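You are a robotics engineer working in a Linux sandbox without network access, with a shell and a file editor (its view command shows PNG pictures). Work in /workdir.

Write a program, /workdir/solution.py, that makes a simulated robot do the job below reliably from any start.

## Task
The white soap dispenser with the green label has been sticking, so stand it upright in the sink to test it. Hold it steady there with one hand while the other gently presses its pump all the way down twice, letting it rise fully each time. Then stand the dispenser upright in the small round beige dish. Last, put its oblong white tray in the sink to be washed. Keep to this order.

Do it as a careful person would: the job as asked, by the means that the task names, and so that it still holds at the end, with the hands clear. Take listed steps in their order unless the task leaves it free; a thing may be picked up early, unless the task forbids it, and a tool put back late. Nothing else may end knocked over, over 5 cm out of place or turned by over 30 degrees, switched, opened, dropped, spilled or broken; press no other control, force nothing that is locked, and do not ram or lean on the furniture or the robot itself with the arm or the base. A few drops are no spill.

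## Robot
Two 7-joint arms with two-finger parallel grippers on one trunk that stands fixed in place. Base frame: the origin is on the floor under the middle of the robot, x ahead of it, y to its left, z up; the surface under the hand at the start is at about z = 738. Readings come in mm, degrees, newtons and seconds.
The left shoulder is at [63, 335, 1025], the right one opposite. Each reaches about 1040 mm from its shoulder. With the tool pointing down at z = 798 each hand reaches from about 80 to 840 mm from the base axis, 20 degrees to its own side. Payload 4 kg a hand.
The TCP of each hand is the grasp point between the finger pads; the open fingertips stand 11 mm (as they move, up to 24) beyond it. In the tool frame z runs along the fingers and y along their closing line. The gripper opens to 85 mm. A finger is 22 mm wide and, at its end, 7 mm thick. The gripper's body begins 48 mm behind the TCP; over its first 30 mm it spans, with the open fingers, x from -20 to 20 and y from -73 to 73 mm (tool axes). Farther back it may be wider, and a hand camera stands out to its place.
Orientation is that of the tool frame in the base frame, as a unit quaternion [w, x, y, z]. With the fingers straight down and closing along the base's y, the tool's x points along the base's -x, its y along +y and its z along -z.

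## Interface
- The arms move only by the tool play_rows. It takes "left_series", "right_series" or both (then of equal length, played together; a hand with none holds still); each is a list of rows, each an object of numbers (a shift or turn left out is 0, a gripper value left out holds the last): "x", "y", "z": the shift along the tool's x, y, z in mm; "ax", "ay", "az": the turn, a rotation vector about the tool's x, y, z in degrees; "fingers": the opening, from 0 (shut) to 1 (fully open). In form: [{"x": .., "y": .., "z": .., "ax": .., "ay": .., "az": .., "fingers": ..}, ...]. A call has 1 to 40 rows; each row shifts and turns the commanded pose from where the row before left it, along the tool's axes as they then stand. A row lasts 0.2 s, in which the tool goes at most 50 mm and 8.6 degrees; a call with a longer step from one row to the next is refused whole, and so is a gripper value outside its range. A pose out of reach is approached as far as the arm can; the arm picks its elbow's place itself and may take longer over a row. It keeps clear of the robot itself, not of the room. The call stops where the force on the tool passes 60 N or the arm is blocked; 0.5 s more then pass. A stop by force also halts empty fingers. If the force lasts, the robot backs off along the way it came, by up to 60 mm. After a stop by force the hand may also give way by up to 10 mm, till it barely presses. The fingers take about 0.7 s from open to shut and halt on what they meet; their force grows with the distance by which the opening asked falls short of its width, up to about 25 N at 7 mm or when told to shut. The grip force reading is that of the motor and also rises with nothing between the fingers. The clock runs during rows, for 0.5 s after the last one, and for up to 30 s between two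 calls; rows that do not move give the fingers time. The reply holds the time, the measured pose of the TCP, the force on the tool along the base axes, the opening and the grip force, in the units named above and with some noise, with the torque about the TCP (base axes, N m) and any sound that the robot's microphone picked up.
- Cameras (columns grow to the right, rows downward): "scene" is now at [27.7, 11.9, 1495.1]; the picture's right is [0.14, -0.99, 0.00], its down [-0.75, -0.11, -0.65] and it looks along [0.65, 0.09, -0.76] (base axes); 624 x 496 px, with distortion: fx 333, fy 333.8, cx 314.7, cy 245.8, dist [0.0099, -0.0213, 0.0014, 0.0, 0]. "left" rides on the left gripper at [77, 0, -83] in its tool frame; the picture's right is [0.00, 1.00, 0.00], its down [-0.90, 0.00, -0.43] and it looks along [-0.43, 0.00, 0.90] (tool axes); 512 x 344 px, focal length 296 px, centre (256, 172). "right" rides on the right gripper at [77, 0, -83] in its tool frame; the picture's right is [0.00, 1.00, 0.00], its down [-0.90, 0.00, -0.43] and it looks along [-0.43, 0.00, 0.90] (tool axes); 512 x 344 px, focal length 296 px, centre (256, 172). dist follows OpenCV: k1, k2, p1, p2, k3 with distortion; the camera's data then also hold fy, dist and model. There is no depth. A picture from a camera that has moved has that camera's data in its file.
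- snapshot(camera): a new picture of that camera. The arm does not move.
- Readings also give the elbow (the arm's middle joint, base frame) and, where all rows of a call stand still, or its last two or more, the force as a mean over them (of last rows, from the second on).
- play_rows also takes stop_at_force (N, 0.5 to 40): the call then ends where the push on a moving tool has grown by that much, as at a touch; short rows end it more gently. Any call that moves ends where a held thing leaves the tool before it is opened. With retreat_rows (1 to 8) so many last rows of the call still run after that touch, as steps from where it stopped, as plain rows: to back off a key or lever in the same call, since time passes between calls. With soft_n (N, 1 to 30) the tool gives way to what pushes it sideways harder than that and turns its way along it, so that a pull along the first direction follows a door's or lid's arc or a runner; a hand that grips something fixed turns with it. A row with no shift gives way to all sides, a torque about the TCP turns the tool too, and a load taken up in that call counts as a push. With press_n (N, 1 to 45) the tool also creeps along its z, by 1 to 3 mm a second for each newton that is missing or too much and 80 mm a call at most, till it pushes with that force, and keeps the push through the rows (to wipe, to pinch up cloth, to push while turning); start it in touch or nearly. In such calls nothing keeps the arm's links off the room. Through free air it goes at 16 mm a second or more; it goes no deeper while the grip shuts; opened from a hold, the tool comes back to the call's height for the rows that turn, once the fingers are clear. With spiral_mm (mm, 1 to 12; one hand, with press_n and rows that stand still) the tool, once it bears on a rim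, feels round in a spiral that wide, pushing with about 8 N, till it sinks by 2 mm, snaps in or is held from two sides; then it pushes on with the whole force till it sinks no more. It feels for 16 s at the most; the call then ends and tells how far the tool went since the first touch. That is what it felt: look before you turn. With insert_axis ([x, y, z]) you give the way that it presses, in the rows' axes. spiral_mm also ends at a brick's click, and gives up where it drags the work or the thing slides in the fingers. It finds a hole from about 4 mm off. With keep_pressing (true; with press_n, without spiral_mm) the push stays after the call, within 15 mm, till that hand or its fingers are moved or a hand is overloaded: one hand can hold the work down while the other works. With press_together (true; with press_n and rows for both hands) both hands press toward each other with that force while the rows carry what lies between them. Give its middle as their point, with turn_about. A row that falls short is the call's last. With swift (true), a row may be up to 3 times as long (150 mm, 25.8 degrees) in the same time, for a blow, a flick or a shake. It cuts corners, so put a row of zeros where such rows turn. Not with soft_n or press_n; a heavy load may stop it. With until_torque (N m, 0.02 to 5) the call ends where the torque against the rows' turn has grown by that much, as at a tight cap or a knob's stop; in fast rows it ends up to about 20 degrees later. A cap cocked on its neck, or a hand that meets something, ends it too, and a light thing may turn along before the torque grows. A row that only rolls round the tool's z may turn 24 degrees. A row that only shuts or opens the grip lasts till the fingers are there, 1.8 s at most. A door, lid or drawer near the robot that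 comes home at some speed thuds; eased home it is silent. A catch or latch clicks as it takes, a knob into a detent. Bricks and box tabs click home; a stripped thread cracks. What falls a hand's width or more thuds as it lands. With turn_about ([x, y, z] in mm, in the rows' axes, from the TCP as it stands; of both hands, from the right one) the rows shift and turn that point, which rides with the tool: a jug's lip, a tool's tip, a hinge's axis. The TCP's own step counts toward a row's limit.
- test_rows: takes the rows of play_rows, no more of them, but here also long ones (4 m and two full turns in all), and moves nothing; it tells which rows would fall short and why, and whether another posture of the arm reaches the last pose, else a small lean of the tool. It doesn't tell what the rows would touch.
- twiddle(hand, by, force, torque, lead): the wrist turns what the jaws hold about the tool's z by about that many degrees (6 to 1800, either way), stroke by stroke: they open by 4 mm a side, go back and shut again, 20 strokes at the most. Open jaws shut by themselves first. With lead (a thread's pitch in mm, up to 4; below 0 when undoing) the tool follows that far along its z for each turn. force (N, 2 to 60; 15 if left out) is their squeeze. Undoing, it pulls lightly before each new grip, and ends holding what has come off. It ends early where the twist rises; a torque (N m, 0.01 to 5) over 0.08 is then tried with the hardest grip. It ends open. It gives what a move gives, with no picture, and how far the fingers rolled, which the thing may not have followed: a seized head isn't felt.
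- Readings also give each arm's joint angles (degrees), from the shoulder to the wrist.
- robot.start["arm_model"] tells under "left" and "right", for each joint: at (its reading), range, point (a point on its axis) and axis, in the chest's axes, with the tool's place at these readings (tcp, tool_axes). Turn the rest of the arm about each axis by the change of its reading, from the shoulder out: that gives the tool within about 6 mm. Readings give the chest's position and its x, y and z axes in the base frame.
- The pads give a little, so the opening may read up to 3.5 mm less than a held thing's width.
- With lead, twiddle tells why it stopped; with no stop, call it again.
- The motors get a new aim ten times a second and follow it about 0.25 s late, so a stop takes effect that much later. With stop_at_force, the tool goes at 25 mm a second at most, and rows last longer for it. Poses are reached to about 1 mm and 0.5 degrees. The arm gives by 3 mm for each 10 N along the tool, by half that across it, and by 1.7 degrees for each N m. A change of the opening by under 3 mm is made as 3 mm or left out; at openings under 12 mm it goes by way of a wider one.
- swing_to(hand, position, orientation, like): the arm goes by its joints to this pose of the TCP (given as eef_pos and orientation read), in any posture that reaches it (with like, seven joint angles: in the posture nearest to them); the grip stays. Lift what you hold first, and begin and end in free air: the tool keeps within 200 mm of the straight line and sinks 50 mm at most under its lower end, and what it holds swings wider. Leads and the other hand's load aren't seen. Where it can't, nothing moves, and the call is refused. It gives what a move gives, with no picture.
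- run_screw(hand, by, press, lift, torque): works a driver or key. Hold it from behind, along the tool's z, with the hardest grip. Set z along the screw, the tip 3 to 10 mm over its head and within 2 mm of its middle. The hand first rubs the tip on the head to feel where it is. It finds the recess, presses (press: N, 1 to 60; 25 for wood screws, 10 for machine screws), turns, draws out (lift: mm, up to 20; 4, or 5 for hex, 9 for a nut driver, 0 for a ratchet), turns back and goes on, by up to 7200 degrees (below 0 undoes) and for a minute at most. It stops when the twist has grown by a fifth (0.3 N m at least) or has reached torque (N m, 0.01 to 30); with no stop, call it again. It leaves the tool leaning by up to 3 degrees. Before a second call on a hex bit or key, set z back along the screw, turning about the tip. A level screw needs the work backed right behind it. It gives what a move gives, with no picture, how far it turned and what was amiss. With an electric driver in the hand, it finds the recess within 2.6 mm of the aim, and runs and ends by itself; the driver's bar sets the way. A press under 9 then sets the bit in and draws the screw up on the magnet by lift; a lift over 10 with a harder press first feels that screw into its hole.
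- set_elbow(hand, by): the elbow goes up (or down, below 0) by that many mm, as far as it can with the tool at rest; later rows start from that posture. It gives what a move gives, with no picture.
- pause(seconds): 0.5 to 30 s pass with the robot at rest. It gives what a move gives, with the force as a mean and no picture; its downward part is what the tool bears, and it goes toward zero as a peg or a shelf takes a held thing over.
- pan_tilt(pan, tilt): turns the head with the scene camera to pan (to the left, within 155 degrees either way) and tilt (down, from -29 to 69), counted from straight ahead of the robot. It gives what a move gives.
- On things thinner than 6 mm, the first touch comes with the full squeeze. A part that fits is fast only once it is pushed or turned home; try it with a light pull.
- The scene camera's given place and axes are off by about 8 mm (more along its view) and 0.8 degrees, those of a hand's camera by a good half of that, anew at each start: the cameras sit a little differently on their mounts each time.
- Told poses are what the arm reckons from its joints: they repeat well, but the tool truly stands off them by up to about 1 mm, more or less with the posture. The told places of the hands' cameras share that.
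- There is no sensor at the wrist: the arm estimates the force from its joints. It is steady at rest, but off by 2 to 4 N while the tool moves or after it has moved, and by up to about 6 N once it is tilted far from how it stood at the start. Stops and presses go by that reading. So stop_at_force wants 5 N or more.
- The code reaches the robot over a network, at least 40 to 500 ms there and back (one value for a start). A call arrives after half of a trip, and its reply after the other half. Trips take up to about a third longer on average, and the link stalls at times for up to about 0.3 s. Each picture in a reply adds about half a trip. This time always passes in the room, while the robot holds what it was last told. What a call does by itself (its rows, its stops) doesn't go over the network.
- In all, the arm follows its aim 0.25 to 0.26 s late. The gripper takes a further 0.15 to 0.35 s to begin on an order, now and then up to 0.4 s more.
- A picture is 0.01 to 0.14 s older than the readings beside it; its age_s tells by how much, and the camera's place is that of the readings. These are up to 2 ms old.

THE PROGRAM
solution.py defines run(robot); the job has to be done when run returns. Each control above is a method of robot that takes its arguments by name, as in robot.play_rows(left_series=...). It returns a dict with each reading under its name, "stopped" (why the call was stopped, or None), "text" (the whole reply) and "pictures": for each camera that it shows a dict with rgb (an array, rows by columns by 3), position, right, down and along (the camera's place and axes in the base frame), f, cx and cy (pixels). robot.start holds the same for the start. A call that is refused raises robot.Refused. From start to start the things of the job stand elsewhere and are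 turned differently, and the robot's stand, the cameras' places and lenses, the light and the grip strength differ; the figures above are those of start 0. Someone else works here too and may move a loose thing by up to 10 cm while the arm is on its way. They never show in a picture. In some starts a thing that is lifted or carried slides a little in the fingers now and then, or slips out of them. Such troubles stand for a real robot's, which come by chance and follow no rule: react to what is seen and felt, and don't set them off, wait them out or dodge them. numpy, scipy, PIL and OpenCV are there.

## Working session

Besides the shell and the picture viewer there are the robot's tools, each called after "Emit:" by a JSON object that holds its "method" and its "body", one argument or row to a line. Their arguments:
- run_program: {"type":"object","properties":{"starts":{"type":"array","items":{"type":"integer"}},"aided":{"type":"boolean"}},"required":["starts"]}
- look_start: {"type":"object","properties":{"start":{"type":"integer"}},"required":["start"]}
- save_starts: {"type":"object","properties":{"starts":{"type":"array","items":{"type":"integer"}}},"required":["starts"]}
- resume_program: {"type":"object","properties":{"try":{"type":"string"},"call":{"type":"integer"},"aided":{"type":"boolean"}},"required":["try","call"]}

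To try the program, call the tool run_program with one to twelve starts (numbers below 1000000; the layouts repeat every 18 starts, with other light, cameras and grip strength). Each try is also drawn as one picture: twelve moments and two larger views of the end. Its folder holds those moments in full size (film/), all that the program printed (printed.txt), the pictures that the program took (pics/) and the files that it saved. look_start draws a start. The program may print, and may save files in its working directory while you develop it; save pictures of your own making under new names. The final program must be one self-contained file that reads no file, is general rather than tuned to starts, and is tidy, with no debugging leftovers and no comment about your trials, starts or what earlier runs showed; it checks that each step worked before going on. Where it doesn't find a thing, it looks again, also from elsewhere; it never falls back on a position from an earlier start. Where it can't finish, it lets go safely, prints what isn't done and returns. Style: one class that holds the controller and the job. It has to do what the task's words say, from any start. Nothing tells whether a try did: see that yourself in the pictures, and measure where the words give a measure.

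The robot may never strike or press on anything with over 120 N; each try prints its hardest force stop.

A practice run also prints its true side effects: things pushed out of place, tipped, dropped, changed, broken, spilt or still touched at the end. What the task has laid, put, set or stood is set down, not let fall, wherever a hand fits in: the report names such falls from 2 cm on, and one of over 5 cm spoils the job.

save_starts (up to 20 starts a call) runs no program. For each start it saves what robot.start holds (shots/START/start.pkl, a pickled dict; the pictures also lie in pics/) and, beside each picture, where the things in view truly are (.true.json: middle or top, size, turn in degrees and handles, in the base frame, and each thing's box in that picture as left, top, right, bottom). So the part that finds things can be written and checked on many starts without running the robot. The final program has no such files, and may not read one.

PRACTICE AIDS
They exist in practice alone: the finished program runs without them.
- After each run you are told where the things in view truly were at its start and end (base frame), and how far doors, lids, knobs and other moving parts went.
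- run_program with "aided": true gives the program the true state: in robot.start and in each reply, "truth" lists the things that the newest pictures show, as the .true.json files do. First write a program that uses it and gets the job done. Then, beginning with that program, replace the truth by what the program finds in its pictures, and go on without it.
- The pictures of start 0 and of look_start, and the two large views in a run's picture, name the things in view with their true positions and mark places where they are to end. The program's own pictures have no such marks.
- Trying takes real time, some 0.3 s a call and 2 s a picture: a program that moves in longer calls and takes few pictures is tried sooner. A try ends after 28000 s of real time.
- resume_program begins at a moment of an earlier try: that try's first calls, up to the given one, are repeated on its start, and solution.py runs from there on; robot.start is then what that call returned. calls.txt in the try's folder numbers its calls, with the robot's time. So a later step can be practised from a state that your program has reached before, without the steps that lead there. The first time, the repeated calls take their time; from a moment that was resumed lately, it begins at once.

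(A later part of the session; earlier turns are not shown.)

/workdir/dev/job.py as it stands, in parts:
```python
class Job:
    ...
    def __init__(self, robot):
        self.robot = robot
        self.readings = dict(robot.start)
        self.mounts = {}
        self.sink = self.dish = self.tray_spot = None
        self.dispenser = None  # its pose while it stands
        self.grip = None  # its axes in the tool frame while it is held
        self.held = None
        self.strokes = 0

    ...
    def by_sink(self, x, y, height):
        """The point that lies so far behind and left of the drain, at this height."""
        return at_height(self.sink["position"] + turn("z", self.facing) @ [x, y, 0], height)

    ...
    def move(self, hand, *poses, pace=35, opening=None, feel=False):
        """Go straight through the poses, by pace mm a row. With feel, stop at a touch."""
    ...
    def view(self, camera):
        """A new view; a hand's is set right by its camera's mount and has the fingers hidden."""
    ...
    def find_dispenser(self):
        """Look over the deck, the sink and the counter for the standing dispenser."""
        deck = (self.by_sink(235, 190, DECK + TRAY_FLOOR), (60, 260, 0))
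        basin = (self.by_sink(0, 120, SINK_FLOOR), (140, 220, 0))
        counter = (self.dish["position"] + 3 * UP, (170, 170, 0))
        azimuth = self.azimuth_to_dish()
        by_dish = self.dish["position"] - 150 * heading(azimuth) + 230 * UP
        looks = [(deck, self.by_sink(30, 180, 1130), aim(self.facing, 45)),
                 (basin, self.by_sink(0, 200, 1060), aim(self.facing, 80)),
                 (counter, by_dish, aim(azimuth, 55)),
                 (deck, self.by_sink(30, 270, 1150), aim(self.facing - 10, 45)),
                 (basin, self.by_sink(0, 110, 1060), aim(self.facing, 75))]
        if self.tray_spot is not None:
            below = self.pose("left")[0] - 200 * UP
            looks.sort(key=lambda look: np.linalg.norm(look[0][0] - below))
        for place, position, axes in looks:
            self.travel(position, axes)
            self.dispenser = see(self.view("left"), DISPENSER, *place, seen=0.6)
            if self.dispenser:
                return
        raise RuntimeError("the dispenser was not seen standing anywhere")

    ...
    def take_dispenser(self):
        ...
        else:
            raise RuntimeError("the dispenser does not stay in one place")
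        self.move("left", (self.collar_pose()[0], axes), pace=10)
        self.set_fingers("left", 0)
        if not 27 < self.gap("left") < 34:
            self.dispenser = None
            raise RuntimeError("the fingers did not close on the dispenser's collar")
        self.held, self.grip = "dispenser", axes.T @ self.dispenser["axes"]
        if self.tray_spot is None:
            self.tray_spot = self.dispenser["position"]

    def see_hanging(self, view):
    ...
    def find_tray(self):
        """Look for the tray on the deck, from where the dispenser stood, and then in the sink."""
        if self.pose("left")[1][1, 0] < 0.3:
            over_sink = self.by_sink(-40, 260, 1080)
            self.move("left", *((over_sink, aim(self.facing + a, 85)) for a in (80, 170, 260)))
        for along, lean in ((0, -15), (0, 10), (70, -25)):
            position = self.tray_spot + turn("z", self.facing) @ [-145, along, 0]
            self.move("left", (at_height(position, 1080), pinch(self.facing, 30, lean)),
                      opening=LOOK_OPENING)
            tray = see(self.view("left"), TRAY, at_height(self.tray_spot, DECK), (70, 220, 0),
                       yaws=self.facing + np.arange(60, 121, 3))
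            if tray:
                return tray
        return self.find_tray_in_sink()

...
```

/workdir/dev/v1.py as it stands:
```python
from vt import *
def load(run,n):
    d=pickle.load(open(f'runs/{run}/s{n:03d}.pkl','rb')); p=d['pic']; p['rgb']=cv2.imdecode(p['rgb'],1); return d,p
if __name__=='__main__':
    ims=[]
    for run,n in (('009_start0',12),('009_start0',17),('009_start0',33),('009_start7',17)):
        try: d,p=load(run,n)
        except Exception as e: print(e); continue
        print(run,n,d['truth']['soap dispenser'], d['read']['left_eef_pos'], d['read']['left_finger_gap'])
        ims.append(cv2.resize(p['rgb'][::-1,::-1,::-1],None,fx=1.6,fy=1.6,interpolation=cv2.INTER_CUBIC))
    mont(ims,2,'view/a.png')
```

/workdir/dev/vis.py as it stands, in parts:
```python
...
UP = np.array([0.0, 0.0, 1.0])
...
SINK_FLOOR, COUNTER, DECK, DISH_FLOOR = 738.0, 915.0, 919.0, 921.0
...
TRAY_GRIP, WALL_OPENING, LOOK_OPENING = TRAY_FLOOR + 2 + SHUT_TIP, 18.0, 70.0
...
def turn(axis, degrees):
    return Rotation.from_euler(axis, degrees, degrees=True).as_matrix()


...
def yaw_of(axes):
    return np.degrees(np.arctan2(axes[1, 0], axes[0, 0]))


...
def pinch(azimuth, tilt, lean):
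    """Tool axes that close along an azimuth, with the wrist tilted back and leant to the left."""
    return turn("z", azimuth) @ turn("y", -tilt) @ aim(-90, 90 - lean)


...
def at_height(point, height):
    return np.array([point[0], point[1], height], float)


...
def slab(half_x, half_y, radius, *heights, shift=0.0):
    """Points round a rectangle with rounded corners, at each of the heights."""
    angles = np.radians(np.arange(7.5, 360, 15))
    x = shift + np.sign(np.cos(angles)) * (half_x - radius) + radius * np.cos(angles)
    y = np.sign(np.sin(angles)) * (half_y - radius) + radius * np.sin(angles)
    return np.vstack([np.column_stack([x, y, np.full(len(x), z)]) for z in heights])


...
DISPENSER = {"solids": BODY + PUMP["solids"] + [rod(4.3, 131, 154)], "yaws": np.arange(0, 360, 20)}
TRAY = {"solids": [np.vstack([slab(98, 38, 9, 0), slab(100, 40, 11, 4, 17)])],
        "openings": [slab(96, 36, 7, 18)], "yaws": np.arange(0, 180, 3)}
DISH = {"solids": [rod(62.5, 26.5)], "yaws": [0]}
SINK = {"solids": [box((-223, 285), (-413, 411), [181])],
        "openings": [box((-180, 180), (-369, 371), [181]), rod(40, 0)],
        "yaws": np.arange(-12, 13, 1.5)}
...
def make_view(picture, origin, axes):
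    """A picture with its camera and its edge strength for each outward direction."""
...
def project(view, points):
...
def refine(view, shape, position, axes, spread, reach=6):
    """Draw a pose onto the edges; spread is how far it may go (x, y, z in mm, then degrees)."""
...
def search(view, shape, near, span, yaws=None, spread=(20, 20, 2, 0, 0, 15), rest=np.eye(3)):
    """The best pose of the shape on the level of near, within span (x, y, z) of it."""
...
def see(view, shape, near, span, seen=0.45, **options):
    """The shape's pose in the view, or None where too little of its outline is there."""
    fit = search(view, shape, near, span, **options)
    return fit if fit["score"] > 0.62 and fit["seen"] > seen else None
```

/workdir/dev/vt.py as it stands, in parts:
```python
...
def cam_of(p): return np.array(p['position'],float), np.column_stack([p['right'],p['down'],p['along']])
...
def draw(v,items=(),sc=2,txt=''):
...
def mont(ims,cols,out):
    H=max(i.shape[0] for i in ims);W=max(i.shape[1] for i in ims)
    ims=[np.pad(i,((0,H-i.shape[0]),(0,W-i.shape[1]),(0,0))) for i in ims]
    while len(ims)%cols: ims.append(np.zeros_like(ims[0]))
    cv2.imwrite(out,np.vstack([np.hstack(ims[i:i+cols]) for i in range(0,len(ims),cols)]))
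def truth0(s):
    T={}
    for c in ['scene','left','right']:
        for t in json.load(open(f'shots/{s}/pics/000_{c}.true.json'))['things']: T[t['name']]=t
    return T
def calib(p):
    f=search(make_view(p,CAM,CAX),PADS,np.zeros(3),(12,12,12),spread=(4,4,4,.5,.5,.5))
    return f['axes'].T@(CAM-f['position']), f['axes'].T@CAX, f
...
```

View /workdir/view/a.png

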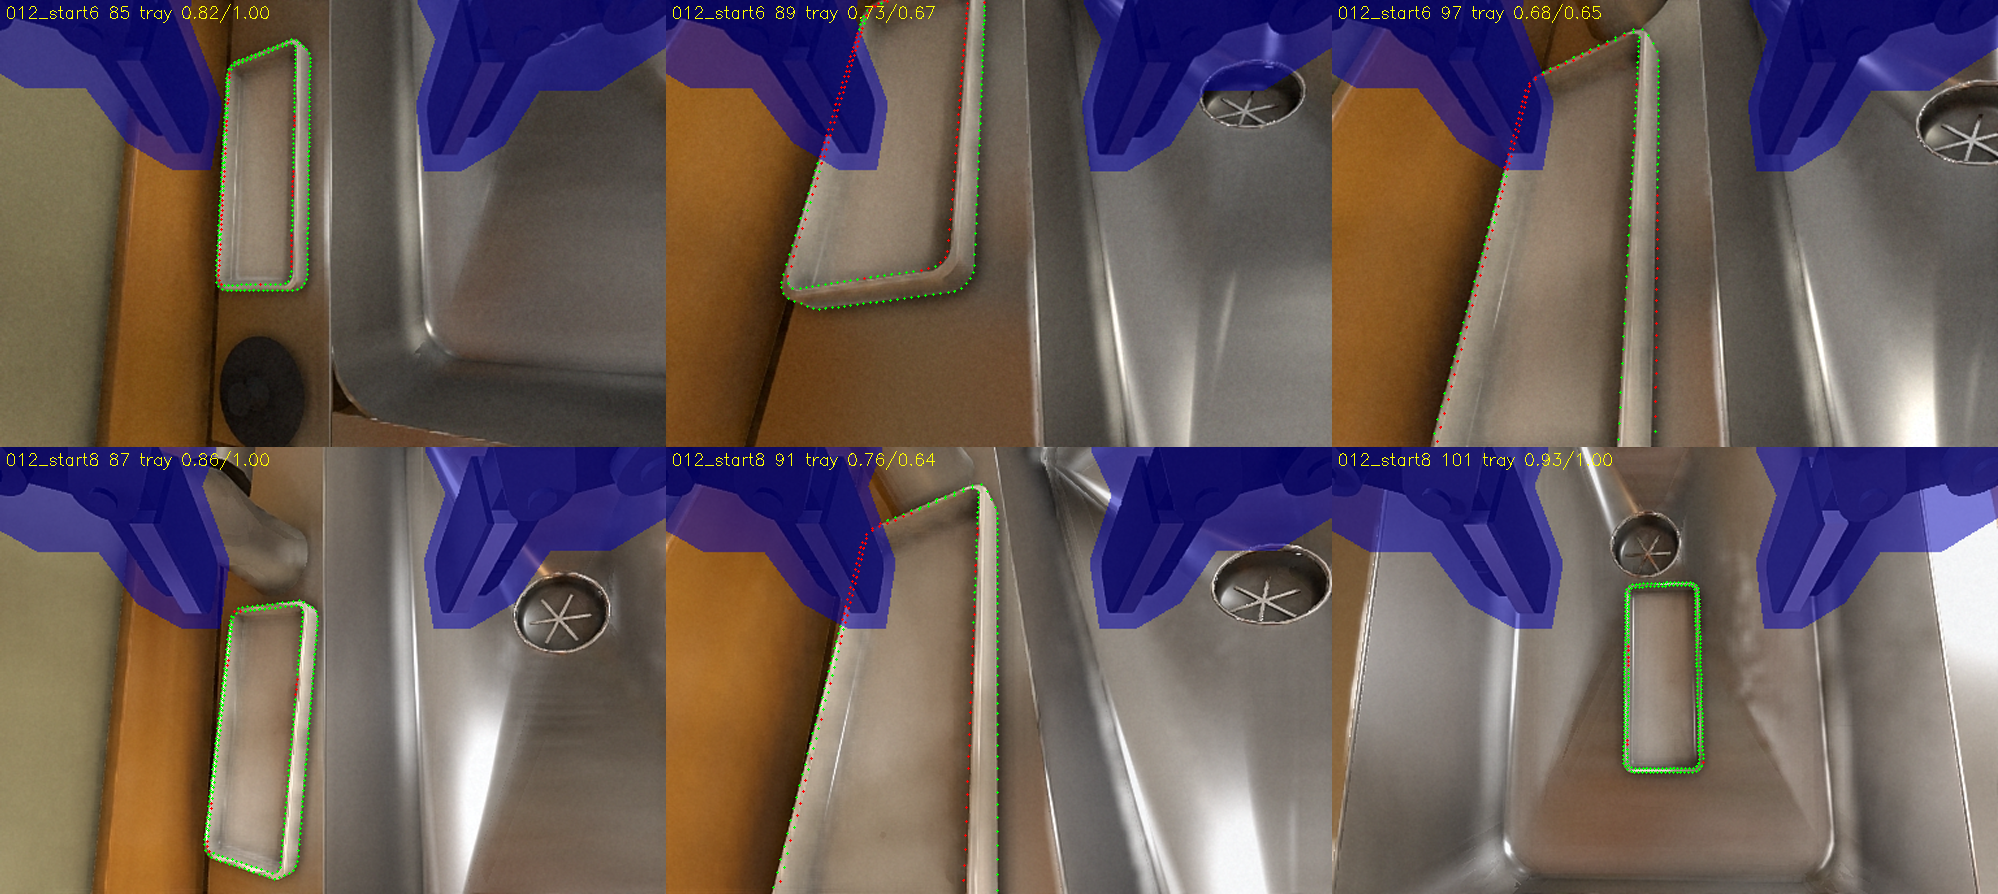

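```bash
cd /workdir; cat > dev/v4.py <<'E'
from v1 import *
D=[]
for run in sorted(glob.glob('runs/012_start*')):
    for f in pickle.load(open(run+'/fits.pkl','rb')):
        if f[1]=='tray':
            d,p=load(run[5:],f[0]); v=make_view(p,f[3],f[4]); H=v['hidden'].shape; v['hidden']=np.unpackbits(f[5])[:H[0]*H[1]].reshape(H)
            t=d['truth']['soap tray']; D.append((v,np.array([*t['centre'][:2],t['foot_top_z'][0]],float),turn('z',t['yaw']+90)))
def model(q):
    bx,by,ox,oy,r,h0,h1,ix,iy,hi=q
    return {'solids':[np.vstack([slab(bx,by,r-2,0),slab(ox,oy,r,h0,h1)])],'openings':[slab(ix,iy,r-4,hi)]}
def ev(q,show=False):
    m=model(q); fs=[refine(v,m,P,A,(1.5,1.5,.7,0,0,.7),3) for v,P,A in D]
    if show: print(np.array([f['score'] for f in fs])*100); print(np.mean([f['position']-P for f,(v,P,A) in zip(fs,D)],0))
    return np.mean([f['score'] for f in fs])
q=np.array([98,38,100,40,11,4,17,96,36,18.]); best=ev(q,True)
for st in (1,.5,.5):
  for i in range(len(q)):
    for sg in (1,-1):
        while True:
            q2=q.copy(); q2[i]+=sg*st; e=ev(q2)
            if e>best+.001: q,best=q2,e
            else: break
  print(q,best)
ev(q,True)
E
time python3 dev/v4.py
```

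```text
[87.  86.5 81.9 97.  85.7 87.9 82.2 96.3 78.6 81.  75.8 87.9 80.9 75.5 72.1 81.6 73.6 64.8 93.3 78.  87.5 84.6 95.1 84.3 86.5 76.  91.9]
[ 0.2 -0.4  0.6]
[ 98.  37. 101.  40.  10.   6.  18.  97.  36.  18.] 0.9174454126969372
[ 98.   37.  101.   40.   10.    6.   18.5  96.5  36.   18. ] 0.9289115181069597
[ 98.   37.  100.5  40.   10.    6.   18.5  96.5  36.   18. ] 0.9346222530406675
[95.4 96.6 95.7 96.6 93.4 94.7 90.2 97.2 88.1 91.2 91.7 89.6 94.4 94.9 87.5 92.5 94.6 92.6 96.2 89.7 94.9 92.1 96.1 94.6 95.7 93.3 94.2]
[ 0.  -0.2  0.3]
real	0m16.277s
user	0m15.914s
sys	0m0.544s
```

```bash
cd /workdir; python3 - <<'E'
v=open('dev/vis.py').read()
v=v.replace('''[np.vstack([slab(98, 38, 9, 0), slab(100, 40, 11, 4, 17)])],
        "openings": [slab(96, 36, 7, 18)]''','''[np.vstack([slab(98, 37, 8, 0), slab(100.5, 40, 10, 6, 18.5)])],
        "openings": [slab(96.5, 36, 6, 18)]''')
open('dev/vis.py','w').write(v)
s=open('dev/job.py').read()
s=s.replace('self.sink = self.dish = self.tray_spot = None','self.sink = self.dish = None')
s=s.replace('if self.tray_spot is not None:\n            below','if self.grip is not None:\n            below')
s=s.replace('''        if self.tray_spot is None:
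            self.tray_spot = self.dispenser["position"]
''','')
s=s.replace('''        """Look for the tray on the deck, from where the dispenser stood, and then in the sink."""''','''        """Look for the tray on the deck behind the sink, and then in the sink."""''')
s=s.replace('''        for along, lean in ((0, -15), (0, 10), (70, -25)):
            position = self.tray_spot + turn("z", self.facing) @ [-145, along, 0]
            self.move("left", (at_height(position, 1080), pinch(self.facing, 30, lean)),
                      opening=LOOK_OPENING)
            tray = see(self.view("left"), TRAY, at_height(self.tray_spot, DECK), (70, 220, 0),
                       yaws=self.facing + np.arange(60, 121, 3))
''','''        for y, lean in ((200, -12), (160, 10), (290, -25)):
            self.move("left", (self.by_sink(85, y, 1080), pinch(self.facing, 30, lean)),
                      opening=LOOK_OPENING)
            tray = see(self.view("left"), TRAY, self.by_sink(235, 190, DECK), (70, 220, 0),
                       yaws=self.facing + np.arange(54, 127, 3))
''')
open('dev/job.py','w').write(s)
E
grep -n tray_spot dev/job.py; ls shots
```

```text
0
1
10
11
12
13
14
15
16
17
2
3
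4
5
6
7
8
9
```

Emit:
{"method": "save_starts", "body": {
  "starts": [100,101,102,103,104,105,106,107,108,109,110,111,112,113,114,115,116,117,118,119]
}}

```text
shots/100: start.pkl, pics/000_scene.true.json, pics/000_right.true.json, pics/000_left.true.json
shots/101: start.pkl, pics/000_scene.true.json, pics/000_right.true.json, pics/000_left.true.json
shots/102: start.pkl, pics/000_scene.true.json, pics/000_right.true.json, pics/000_left.true.json
shots/103: start.pkl, pics/000_scene.true.json, pics/000_right.true.json, pics/000_left.true.json
shots/104: start.pkl, pics/000_scene.true.json, pics/000_right.true.json, pics/000_left.true.json
shots/105: start.pkl, pics/000_scene.true.json, pics/000_right.true.json, pics/000_left.true.json
shots/106: start.pkl, pics/000_scene.true.json, pics/000_right.true.json, pics/000_left.true.json
shots/107: start.pkl, pics/000_scene.true.json, pics/000_right.true.json, pics/000_left.true.json
shots/108: start.pkl, pics/000_scene.true.json, pics/000_right.true.json, pics/000_left.true.json
shots/109: start.pkl, pics/000_scene.true.json, pics/000_right.true.json, pics/000_left.true.json
shots/110: start.pkl, pics/000_scene.true.json, pics/000_right.true.json, pics/000_left.true.json
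shots/111: start.pkl, pics/000_scene.true.json, pics/000_right.true.json, pics/000_left.true.json
shots/112: start.pkl, pics/000_scene.true.json, pics/000_right.true.json, pics/000_left.true.json
shots/113: start.pkl, pics/000_scene.true.json, pics/000_right.true.json, pics/000_left.true.json
shots/114: start.pkl, pics/000_scene.true.json, pics/000_right.true.json, pics/000_left.true.json
shots/115: start.pkl, pics/000_scene.true.json, pics/000_right.true.json, pics/000_left.true.json
shots/116: start.pkl, pics/000_scene.true.json, pics/000_right.true.json, pics/000_left.true.json
shots/117: start.pkl, pics/000_scene.true.json, pics/000_right.true.json, pics/000_left.true.json
shots/118: start.pkl, pics/000_scene.true.json, pics/000_right.true.json, pics/000_left.true.json
shots/119: start.pkl, pics/000_scene.true.json, pics/000_right.true.json, pics/000_left.true.json
```

Emit:
{"method": "save_starts", "body": {
  "starts": [120,121,122,123,124,125,126,127,128,129,130,131,132,133,134,135,136,137,138,139]
}}

```text
shots/120: start.pkl, pics/000_scene.true.json, pics/000_right.true.json, pics/000_left.true.json
shots/121: start.pkl, pics/000_scene.true.json, pics/000_right.true.json, pics/000_left.true.json
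shots/122: start.pkl, pics/000_scene.true.json, pics/000_right.true.json, pics/000_left.true.json
shots/123: start.pkl, pics/000_scene.true.json, pics/000_right.true.json, pics/000_left.true.json
shots/124: start.pkl, pics/000_scene.true.json, pics/000_right.true.json, pics/000_left.true.json
shots/125: start.pkl, pics/000_scene.true.json, pics/000_right.true.json, pics/000_left.true.json
shots/126: start.pkl, pics/000_scene.true.json, pics/000_right.true.json, pics/000_left.true.json
shots/127: start.pkl, pics/000_scene.true.json, pics/000_right.true.json, pics/000_left.true.json
shots/128: start.pkl, pics/000_scene.true.json, pics/000_right.true.json, pics/000_left.true.json
shots/129: start.pkl, pics/000_scene.true.json, pics/000_right.true.json, pics/000_left.true.json
shots/130: start.pkl, pics/000_scene.true.json, pics/000_right.true.json, pics/000_left.true.json
shots/131: start.pkl, pics/000_scene.true.json, pics/000_right.true.json, pics/000_left.true.json
shots/132: start.pkl, pics/000_scene.true.json, pics/000_right.true.json, pics/000_left.true.json
shots/133: start.pkl, pics/000_scene.true.json, pics/000_right.true.json, pics/000_left.true.json
shots/134: start.pkl, pics/000_scene.true.json, pics/000_right.true.json, pics/000_left.true.json
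shots/135: start.pkl, pics/000_scene.true.json, pics/000_right.true.json, pics/000_left.true.json
shots/136: start.pkl, pics/000_scene.true.json, pics/000_right.true.json, pics/000_left.true.json
shots/137: start.pkl, pics/000_scene.true.json, pics/000_right.true.json, pics/000_left.true.json
shots/138: start.pkl, pics/000_scene.true.json, pics/000_right.true.json, pics/000_left.true.json
shots/139: start.pkl, pics/000_scene.true.json, pics/000_right.true.json, pics/000_left.true.json
```

```bash
cd /workdir; cat > dev/v5.py <<'E'
from vt import *
for s in list(range(18))+list(range(100,140)):
    st=pickle.load(open(f'shots/{s}/start.pkl','rb')); T=truth0(s); P=st['pictures']
    v=make_view(P['scene'],*cam_of(P['scene'])); t0=time.process_time()
    k=search(v,SINK,np.array([550,-100,SINK_FLOOR]),(160,260,0),spread=(20,20,5,.7,.7,3))
    d=search(v,DISH,at_height(k['position']+turn('z',yaw_of(k['axes']))@[-60,680,0],COUNTER),(280,280,0),spread=(20,20,2,0,0,0))
    t1=time.process_time()-t0
    ts=T['kitchen sink']; ts=np.array(ts.get('top',ts.get('centre')))
    e=(d['position']-T['spoon dish']['centre'])[:2] if 'spoon dish' in T else None
    print(s,ts[:2],'sink',(k['position']-ts),'yaw %.1f %.2f/%.2f'%(yaw_of(k['axes']),k['score'],k['seen']),'dish',e,'%.2f/%.2f'%(d['score'],d['seen']),'pads %.2f %.2f'%(calib(P['left'])[2]['score'],calib(P['right'])[2]['score']),'%.1fs'%t1)
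E
python3 dev/v5.py
```

```text
0 [ 512. -160.] sink [ 1.3 12.1 -1.8] yaw 0.3 0.73/0.93 dish [-5.3 11.4] 0.95/1.00 pads 0.91 0.91 0.7s
1 [ 562. -160.] sink [ 2.5  4.8 -7. ] yaw -0.1 0.74/0.96 dish [-4.8 -1.6] 0.97/1.00 pads 0.90 0.92 0.6s
2 [ 512. -160.] sink [ 1.8 -2.6 -0.3] yaw 0.5 0.76/0.87 dish [-9.6 -5.6] 0.98/1.00 pads 0.94 0.94 0.6s
3 [ 562. -160.] sink [-4.4 -1.   5.7] yaw -0.6 0.75/0.99 dish [0.2 6. ] 0.87/1.00 pads 0.93 0.92 0.5s
4 [ 512. -160.] sink [-1.9  6.3  1.3] yaw 0.3 0.74/1.00 dish [-7.2  6.1] 0.96/1.00 pads 0.93 0.93 0.6s
5 [ 562. -160.] sink [12.9  7.3 -2.8] yaw -0.1 0.75/0.99 dish [9.5 2.6] 0.98/1.00 pads 0.92 0.92 0.6s
6 [ 562. -160.] sink [-4.  12.5  2.1] yaw -0.4 0.76/0.96 dish [-3.3 17.6] 0.90/1.00 pads 0.93 0.94 0.7s
7 [ 512. -160.] sink [10.8 -6.  -0.1] yaw -0.2 0.75/1.00 dish [ 8.1 -6.5] 0.95/1.00 pads 0.93 0.95 0.6s
8 [ 562. -160.] sink [-9.8  4.6 -6.1] yaw -0.2 0.75/1.00 dish [-8.1  3.8] 0.99/1.00 pads 0.93 0.94 0.6s
9 [ 562. -160.] sink [15.5 13.4 -0.5] yaw -1.0 0.78/0.91 dish [23.4 23.8] 0.77/1.00 pads 0.92 0.91 0.6s
10 [ 512. -160.] sink [ 2.7  9.7 -8.7] yaw -0.0 0.74/0.98 dish [-7.8  1.1] 0.95/1.00 pads 0.94 0.91 0.5s
11 [ 562. -160.] sink [-6.3 -5.6 -0.7] yaw 0.2 0.74/1.00 dish [-14.4 -12. ] 0.97/1.00 pads 0.93 0.93 0.7s
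12 [ 512. -160.] sink [-11.5  -8.    4.1] yaw 0.1 0.76/0.99 dish [-15.8  -7.1] 0.99/1.00 pads 0.90 0.94 0.6s
13 [ 562. -160.] sink [  4.9 -53.3   3.7] yaw -0.4 0.68/0.97 dish [  2.7 -21.3] 0.97/1.00 pads 0.93 0.93 0.5s
14 [ 562. -160.] sink [-4.7 14.1 -5. ] yaw -0.5 0.74/0.97 dish [-5.2  8.3] 0.97/1.00 pads 0.92 0.93 0.6s
15 [ 562. -160.] sink [6.9 8.5 0.6] yaw 0.6 0.78/1.00 dish [-2.6  8.5] 0.95/1.00 pads 0.93 0.94 0.5s
16 [ 562. -160.] sink [-3.6 -3.9  1.8] yaw -0.3 0.77/1.00 dish [-3.4 -3.8] 0.97/1.00 pads 0.92 0.94 0.7s
17 [ 512. -160.] sink [1.9 2.  1.4] yaw 0.6 0.72/1.00 dish [-7.1  1.8] 0.96/1.00 pads 0.93 0.93 0.8s
100 [ 512. -160.] sink [ 4.1 -5.2 -1.7] yaw 0.1 0.74/0.96 dish [-1.8 -9.2] 0.97/1.00 pads 0.93 0.91 0.6s
101 [ 562. -160.] sink [ 7.1  1.2 -4.9] yaw 0.3 0.75/0.93 dish [-6.1 -7. ] 0.97/1.00 pads 0.91 0.91 0.6s
102 [ 512. -160.] sink [11.8 -4.2 -2.2] yaw -1.0 0.76/1.00 dish [15.6 -4.5] 0.94/1.00 pads 0.93 0.92 0.6s
103 [ 562. -160.] sink [10.6 -3.3  2.1] yaw -0.4 0.74/0.99 dish [ 6.7 -5.8] 0.94/1.00 pads 0.93 0.92 0.5s
104 [ 562. -160.] sink [-9.5 -4.8 -5.7] yaw -0.5 0.73/0.98 dish [-13.1 -15.7] 0.93/1.00 pads 0.93 0.92 0.6s
105 [ 562. -160.] sink [10.3 -5.2  5.5] yaw -0.5 0.77/1.00 dish [12.1 -1.2] 0.92/1.00 pads 0.92 0.92 0.5s
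106 [ 562. -160.] sink [ 6.3 -2.5  3.1] yaw 0.5 0.78/1.00 dish [-5.1 -1.9] 0.98/1.00 pads 0.93 0.92 0.6s
107 [ 512. -160.] sink [-15.1  -2.   -2.1] yaw -0.6 0.73/1.00 dish [-16.9  -2.9] 0.98/1.00 pads 0.93 0.95 0.5s
108 [ 512. -160.] sink [19.1 10.3 -5.9] yaw 0.4 0.75/0.97 dish [3.2 0.3] 0.97/1.00 pads 0.91 0.93 0.5s
109 [ 562. -160.] sink [-1.9 -5.8 -4.2] yaw -0.4 0.73/0.97 dish [-3.3 -8.2] 0.98/1.00 pads 0.93 0.94 0.5s
110 [ 512. -160.] sink [ 2.7 -7.6  3.5] yaw -0.7 0.73/0.96 dish [ 6.4 -5.2] 0.97/1.00 pads 0.93 0.91 0.6s
111 [ 562. -160.] sink [  2.  -13.    7.6] yaw -0.2 0.76/0.93 dish [ 1.5 -8.9] 0.98/1.00 pads 0.93 0.94 0.6s
112 [ 512. -160.] sink [11.1  5.2 -1. ] yaw 0.3 0.74/1.00 dish [-0.7  2.5] 0.96/1.00 pads 0.94 0.93 0.7s
113 [ 562. -160.] sink [-6.  12.9  9.4] yaw -0.7 0.73/0.99 dish [-0.  22.9] 0.70/1.00 pads 0.93 0.94 0.6s
114 [ 562. -160.] sink [-3.4 -2.5  3.3] yaw 0.4 0.79/0.95 dish [-14.   -2.8] 0.95/1.00 pads 0.89 0.94 0.6s
115 [ 512. -160.] sink [-8.1 10.4  4.9] yaw -0.4 0.75/1.00 dish [-3.1 15.7] 0.83/1.00 pads 0.93 0.93 0.5s
116 [ 562. -160.] sink [ -4.4 -19.2   0.5] yaw -0.9 0.72/1.00 dish [ -1.9 -18.4] 0.98/1.00 pads 0.90 0.94 0.6s
117 [ 562. -160.] sink [-0.5  4.  -4.5] yaw 0.2 0.77/0.96 dish [-5.6 -1.1] 0.97/1.00 pads 0.93 0.93 0.7s
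118 [ 512. -160.] sink [-10.7   2.4  -6.2] yaw 0.1 0.70/0.98 dish [-19.9  -5.8] 0.95/1.00 pads 0.92 0.89 0.5s
119 [ 562. -160.] sink [ 0.4  5.9 -7.6] yaw -0.2 0.75/0.93 dish [-7.1 -2.9] 0.96/1.00 pads 0.90 0.92 0.6s
120 [ 512. -160.] sink [-6.4 -7.6  5.9] yaw -0.3 0.75/1.00 dish [-6.1 -4.3] 0.97/1.00 pads 0.92 0.92 0.7s
121 [ 562. -160.] sink [14.  11.4 -0.5] yaw 0.7 0.78/0.93 dish [0.9 9.1] 0.96/1.00 pads 0.91 0.95 0.6s
122 [ 562. -160.] sink [ 14.9 -15.5   3.9] yaw 0.3 0.77/0.99 dish [  1.8 -20.5] 0.92/1.00 pads 0.92 0.93 0.5s
123 [ 562. -160.] sink [-13.6 -22.1  -0.1] yaw 0.2 0.74/1.00 dish [-25.8 -28.5] 0.91/1.00 pads 0.93 0.93 0.5s
124 [ 562. -160.] sink [ 2.5 -7.1 -2.4] yaw -0.8 0.76/0.98 dish [ 9.1 -7. ] 0.95/1.00 pads 0.93 0.91 0.6s
125 [ 512. -160.] sink [-12.5   8.9   2.1] yaw -0.5 0.76/1.00 dish [-10.6  11. ] 0.95/1.00 pads 0.91 0.90 0.5s
126 [ 512. -160.] sink [ 0.4  6.  -1.3] yaw 0.4 0.77/0.91 dish [-8.2  4.8] 0.95/1.00 pads 0.89 0.93 0.6s
127 [ 562. -160.] sink [4.1 4.5 0.1] yaw -0.2 0.74/0.98 dish [0.5 3.7] 0.94/1.00 pads 0.93 0.89 0.5s
128 [ 512. -160.] sink [14.8  8.5  7.5] yaw -0.0 0.78/0.88 dish [10.7 13.2] 0.77/1.00 pads 0.95 0.91 0.6s
129 [ 562. -160.] sink [-9.4 -7.4  2.8] yaw -0.2 0.75/0.97 dish [-9.7 -3.8] 0.94/1.00 pads 0.94 0.93 0.5s
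130 [ 512. -160.] sink [-11.1 -20.5  -2.7] yaw -0.8 0.76/0.96 dish [-11.4 -23.2] 0.95/1.00 pads 0.95 0.91 0.6s
131 [ 562. -160.] sink [ 8.5 -4.9 -3.5] yaw 0.1 0.77/1.00 dish [  0.7 -11.5] 0.95/1.00 pads 0.92 0.94 0.5s
132 [ 562. -160.] sink [-3.2 -5.5 -7.6] yaw -0.5 0.76/0.99 dish [ -8.9 -13.8] 0.97/1.00 pads 0.88 0.93 0.5s
133 [ 512. -160.] sink [ 5.3  8.7 -5.8] yaw -0.9 0.78/1.00 dish [9.6 6.6] 0.95/1.00 pads 0.93 0.95 0.5s
134 [ 562. -160.] sink [10.3 12.3  2.3] yaw 0.7 0.72/1.00 dish [-0.3 10.6] 0.95/1.00 pads 0.94 0.94 0.5s
135 [ 562. -160.] sink [-5.4 -5.8 -3.7] yaw -0.4 0.74/1.00 dish [ -4.2 -12.1] 0.98/1.00 pads 0.91 0.93 0.5s
136 [ 512. -160.] sink [-4.4 -8.3  4.6] yaw -0.4 0.73/0.97 dish [-3.6 -6.1] 0.96/1.00 pads 0.94 0.94 0.5s
137 [ 562. -160.] sink [-17.1  -5.2   4.7] yaw -0.3 0.74/0.98 dish [-21.4  -5.7] 0.98/1.00 pads 0.94 0.92 0.5s
138 [ 512. -160.] sink [ 7.  -5.9 -1.4] yaw 0.0 0.75/1.00 dish [ 2.5 -7.6] 0.98/1.00 pads 0.90 0.91 0.5s
139 [ 562. -160.] sink [ -9.6 -13.    1. ] yaw -0.4 0.75/1.00 dish [-11.4 -15.7] 0.98/1.00 pads 0.90 0.92 0.5s
```

```bash
cd /workdir; cat > dev/v6.py <<'E'
from vt import *
ims=[]
for s in (13,113,9,128):
    st=pickle.load(open(f'shots/{s}/start.pkl','rb')); P=st['pictures']
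    v=make_view(P['scene'],*cam_of(P['scene']))
    k=search(v,SINK,np.array([550,-100,SINK_FLOOR]),(160,260,0),spread=(20,20,5,.7,.7,3))
    d=search(v,DISH,at_height(k['position']+turn('z',yaw_of(k['axes']))@[-60,680,0],COUNTER),(280,280,0),spread=(20,20,2,0,0,0))
    im=draw(v,[(SINK,k),(DISH,d)],3)
    c=((project(v,d['position']+26*UP)+.5)*3).astype(int)
    if s==13:
        ims.append(cv2.resize(im,None,fx=.6,fy=.6,interpolation=cv2.INTER_AREA))
        T=truth0(s); k2=refine(v,SINK,np.array([562,-180,738.]),np.eye(3),(20,20,5,.7,.7,3)); print(k['merit'],k2)
    else: ims.append(cv2.resize(im[max(0,c[1]-130):c[1]+130,max(0,c[0]-160):c[0]+160],None,fx=2,fy=2))
mont([ims[0]],1,'view/a.png'); mont(ims[1:],3,'view/b.png')
E
python3 dev/v6.py
```

```text
0.6686230420490052 {'position': array([ 560.5, -185.2,  748.2]), 'axes': array([[ 1.,  0., -0.],
       [-0.,  1.,  0.],
       [ 0., -0.,  1.]]), 'seen': np.float64(0.9730769230769231), 'score': np.float64(0.7258778914876269), 'merit': np.float64(0.7157581021014217)}
```

View /workdir/view/a.png

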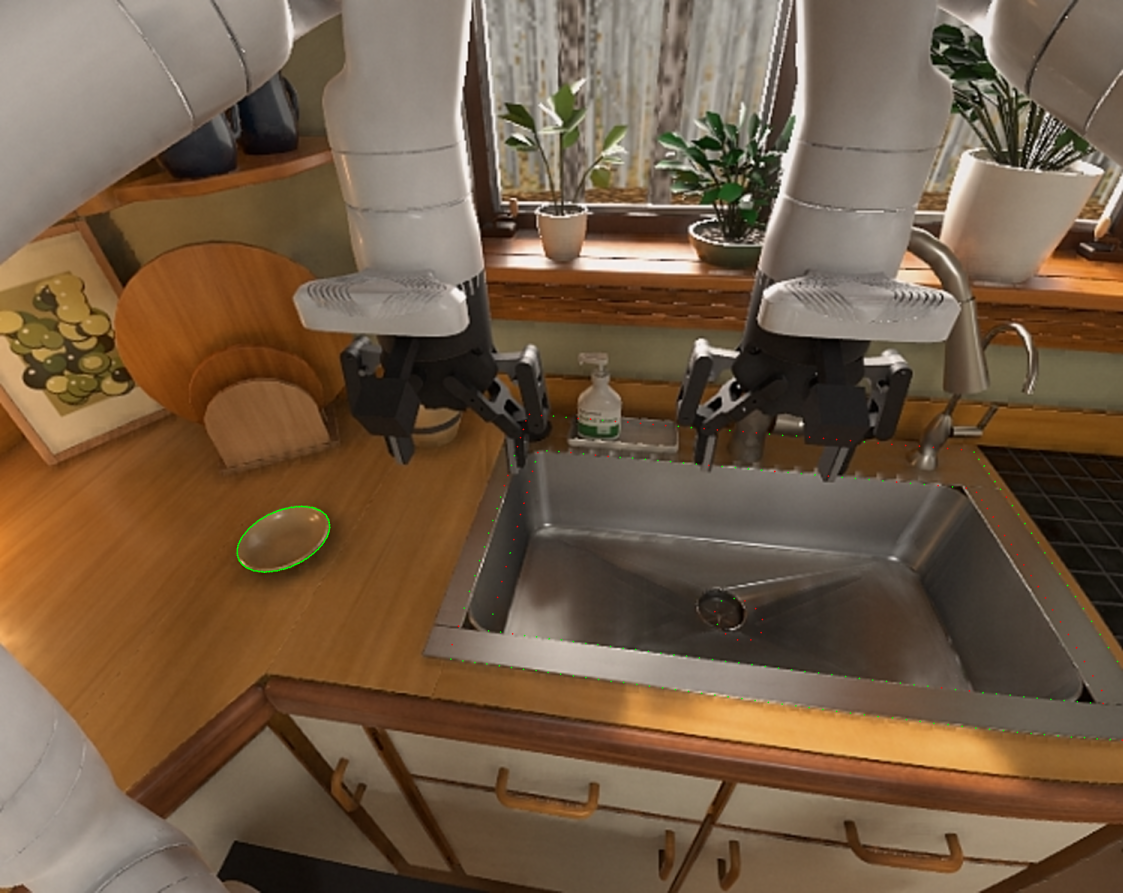

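View /workdir/view/b.png

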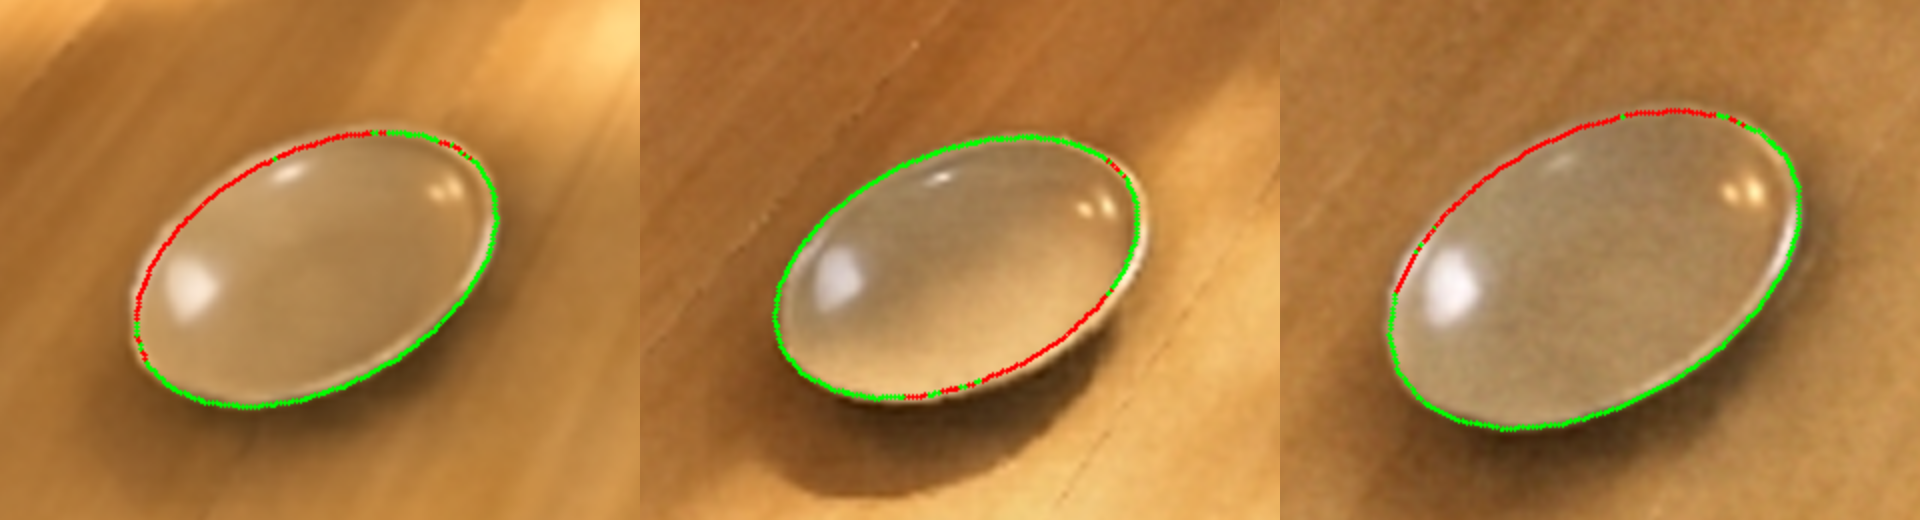

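```bash
cd /workdir; sed -i 's/(160,260,0),spread=(20,20,5,.7,.7,3)/(160,260,10),spread=(20,20,6,.7,.7,3)/; s/(280,280,0),spread=(20,20,2,0,0,0)/(280,280,0),spread=(20,20,12,0,0,0)/' dev/v5.py; python3 dev/v5.py | awk '{print}' | cut -c1-100 | sed 's/pads.*//' | sort -t'w' -k2.5 | head -70
```

```text
17 [ 512. -160.] sink [1.7 2.1 1.6] yaw 0.6 0.72/1.00 dish [-10.2  -0.6] 0.98/1.00 
134 [ 562. -160.] sink [5.7 9.9 7.6] yaw 0.5 0.72/1.00 dish [-3.8  6.6] 0.98/1.00 
1 [ 562. -160.] sink [  7.1   7.4 -13.1] yaw 0.2 0.73/0.97 dish [-5.  -1.7] 0.97/1.00 
0 [ 512. -160.] sink [-1.9 10.   3.4] yaw 0.2 0.74/0.92 dish [-8.8  6.6] 0.98/1.00 
108 [ 512. -160.] sink [19.3 10.3 -6.2] yaw 0.4 0.74/0.97 dish [4.8 2.3] 0.98/1.00 
112 [ 512. -160.] sink [11.   5.2 -0.9] yaw 0.4 0.74/1.00 dish [-1.7  1.6] 0.96/1.00 
4 [ 512. -160.] sink [-2.   6.3  1.4] yaw 0.3 0.74/1.00 dish [-10.4   2.9] 0.97/1.00 
11 [ 562. -160.] sink [-6.3 -5.6 -0.8] yaw 0.2 0.74/1.00 dish [-13.8 -11.2] 0.98/1.00 
123 [ 562. -160.] sink [-13.7 -22.1  -0.1] yaw 0.2 0.74/1.00 dish [-19.9 -23. ] 0.97/1.00 
101 [ 562. -160.] sink [ 7.1  1.2 -5.1] yaw 0.3 0.75/0.93 dish [-5.9 -6.6] 0.97/1.00 
138 [ 512. -160.] sink [ 7.  -5.9 -1.5] yaw 0.0 0.75/1.00 dish [ 3.1 -7. ] 0.98/1.00 
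2 [ 512. -160.] sink [ 0.5 -2.6  0.6] yaw 0.5 0.76/0.87 dish [-9.7 -6. ] 0.98/1.00 
12 [ 512. -160.] sink [-12.6  -8.    5.4] yaw 0.2 0.76/0.99 dish [-15.8  -7.1] 0.99/1.00 
131 [ 562. -160.] sink [ 9.4 -4.7 -4. ] yaw 0.1 0.76/1.00 dish [ 4.5 -7.1] 0.98/1.00 
126 [ 512. -160.] sink [ 0.5  6.  -1.3] yaw 0.4 0.77/0.91 dish [-11.5   0.4] 0.97/1.00 
117 [ 562. -160.] sink [-0.3  3.9 -4.8] yaw 0.2 0.77/0.96 dish [-5.7 -1.3] 0.97/1.00 
128 [ 512. -160.] sink [13.6  8.4  8.6] yaw 0.1 0.78/0.88 dish [5.5 4.1] 0.95/1.00 
121 [ 562. -160.] sink [14.  11.4 -0.5] yaw 0.7 0.78/0.93 dish [-2.   5.8] 0.97/1.00 
114 [ 562. -160.] sink [-3.7 -2.5  4.1] yaw 0.5 0.78/0.95 dish [-16.9  -6.8] 0.97/1.00 
122 [ 562. -160.] sink [  9.6 -17.9   9.8] yaw 0.2 0.78/0.98 dish [  6.4 -15.3] 0.93/1.00 
106 [ 562. -160.] sink [ 3.2 -2.6  6.1] yaw 0.6 0.78/1.00 dish [-5.7 -2.4] 0.98/1.00 
15 [ 562. -160.] sink [-1.4  5.2  8.7] yaw 0.4 0.79/1.00 dish [-5.5  5.8] 0.96/1.00 
118 [ 512. -160.] sink [-10.3   2.   -8.9] yaw -0.0 0.71/0.98 dish [-17.2  -1.9] 0.98/1.00 
10 [ 512. -160.] sink [  2.9   9.9 -10.1] yaw -0.0 0.74/0.98 dish [-5.2  4.7] 0.97/1.00 
102 [ 512. -160.] sink [12.  -4.1 -2.5] yaw -1.0 0.76/1.00 dish [12.2 -7.8] 0.97/1.00 
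133 [ 512. -160.] sink [ 9.  10.  -9.5] yaw -1.0 0.77/1.00 dish [7.8 5. ] 0.96/1.00 
9 [ 562. -160.] sink [11.1 11.6  4. ] yaw -1.0 0.79/0.90 dish [13.   6.1] 0.95/1.00 
129 [ 562. -160.] sink [-10.5  -7.3   3.9] yaw -0.1 0.74/0.97 dish [-12.9  -8.1] 0.98/1.00 
137 [ 562. -160.] sink [-18.2  -5.1   5.9] yaw -0.1 0.74/0.98 dish [-22.4  -6.9] 0.99/1.00 
5 [ 562. -160.] sink [12.9  7.3 -2.9] yaw -0.1 0.75/0.99 dish [11.   4.5] 0.99/1.00 
111 [ 562. -160.] sink [  1.1 -12.9   8.7] yaw -0.1 0.76/0.93 dish [ -0.3 -11.4] 0.99/1.00 
100 [ 512. -160.] sink [ 0.5 -7.2  2.7] yaw -0.1 0.77/0.96 dish [ 0.3 -6.6] 0.98/1.00 
127 [ 562. -160.] sink [4.3 4.5 0.1] yaw -0.2 0.74/0.98 dish [-2.6 -0.8] 0.97/1.00 
119 [ 562. -160.] sink [ 0.6  5.9 -7.9] yaw -0.2 0.75/0.93 dish [-4.2  0.5] 0.97/1.00 
103 [ 562. -160.] sink [ 5.4 -4.8  7. ] yaw -0.2 0.75/0.99 dish [ 7.2 -5.2] 0.94/1.00 
7 [ 512. -160.] sink [10.7 -6.  -0.1] yaw -0.2 0.75/1.00 dish [ 5.2 -9.1] 0.97/1.00 
8 [ 562. -160.] sink [-9.6  4.6 -6.3] yaw -0.2 0.75/1.00 dish [-8.3  3.6] 0.99/1.00 
6 [ 562. -160.] sink [-5.1 12.5  3.4] yaw -0.2 0.76/0.96 dish [-11.5   6.5] 0.96/1.00 
120 [ 512. -160.] sink [-7.1 -7.5  6.8] yaw -0.2 0.76/1.00 dish [-8.6 -6.7] 0.99/1.00 
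136 [ 512. -160.] sink [-5.1 -8.2  5.8] yaw -0.3 0.73/0.97 dish [-6.3 -9.7] 0.98/1.00 
139 [ 562. -160.] sink [-10.8 -12.9   2. ] yaw -0.3 0.76/1.00 dish [-10.4 -14.7] 0.98/1.00 
135 [ 562. -160.] sink [-5.3 -5.8 -3.9] yaw -0.4 0.75/1.00 dish [ -2.9 -10.2] 0.98/1.00 
16 [ 562. -160.] sink [-3.7 -3.9  1.8] yaw -0.4 0.76/1.00 dish [-6.4 -6.6] 0.98/1.00 
105 [ 562. -160.] sink [ 9.  -5.1  6.9] yaw -0.4 0.77/1.00 dish [ 5.2 -7.3] 0.95/1.00 
14 [ 562. -160.] sink [-3.9 14.1 -5.4] yaw -0.5 0.73/0.97 dish [-4.7  9. ] 0.97/1.00 
107 [ 512. -160.] sink [-19.1  -3.2   1.3] yaw -0.5 0.74/1.00 dish [-19.8  -5.3] 0.98/1.00 
109 [ 562. -160.] sink [-6.9 -8.   1.1] yaw -0.5 0.77/0.97 dish [-3.3 -8.2] 0.98/1.00 
125 [ 512. -160.] sink [-17.6   6.5   8.3] yaw -0.5 0.77/1.00 dish [-15.6   6.9] 0.98/1.00 
104 [ 562. -160.] sink [-9.4 -4.8 -5.9] yaw -0.6 0.74/0.98 dish [-10.  -11.9] 0.96/1.00 
113 [ 562. -160.] sink [-7.3 12.9 10.8] yaw -0.6 0.74/0.99 dish [-8.5 12. ] 0.93/1.00 
130 [ 512. -160.] sink [ -8.4 -19.1  -6.2] yaw -0.6 0.76/0.97 dish [ -7.8 -19.4] 0.98/1.00 
132 [ 562. -160.] sink [-4.1 -5.9 -7.5] yaw -0.6 0.76/0.99 dish [ -9.1 -14.1] 0.97/1.00 
115 [ 512. -160.] sink [-13.1   7.5  11.1] yaw -0.6 0.76/1.00 dish [-9.9  8.9] 0.96/1.00 
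13 [ 562. -160.] sink [ -2.8 -24.9  11.6] yaw -0.7 0.73/0.97 dish [  0.2 -24.2] 0.98/1.00 
3 [ 562. -160.] sink [-9.4 -3.1 11.2] yaw -0.7 0.78/0.99 dish [-4.7 -1.1] 0.96/1.00 
110 [ 512. -160.] sink [-1.4 -9.5  8.7] yaw -0.8 0.75/0.94 dish [ 5.2 -7.2] 0.98/1.00 
124 [ 562. -160.] sink [ 2.6 -7.1 -2.5] yaw -0.8 0.76/0.98 dish [ 6.1 -9.7] 0.96/1.00 
116 [ 562. -160.] sink [ -4.3 -19.2   0.5] yaw -0.9 0.72/1.00 dish [ -0.2 -16.6] 0.99/1.00 
```

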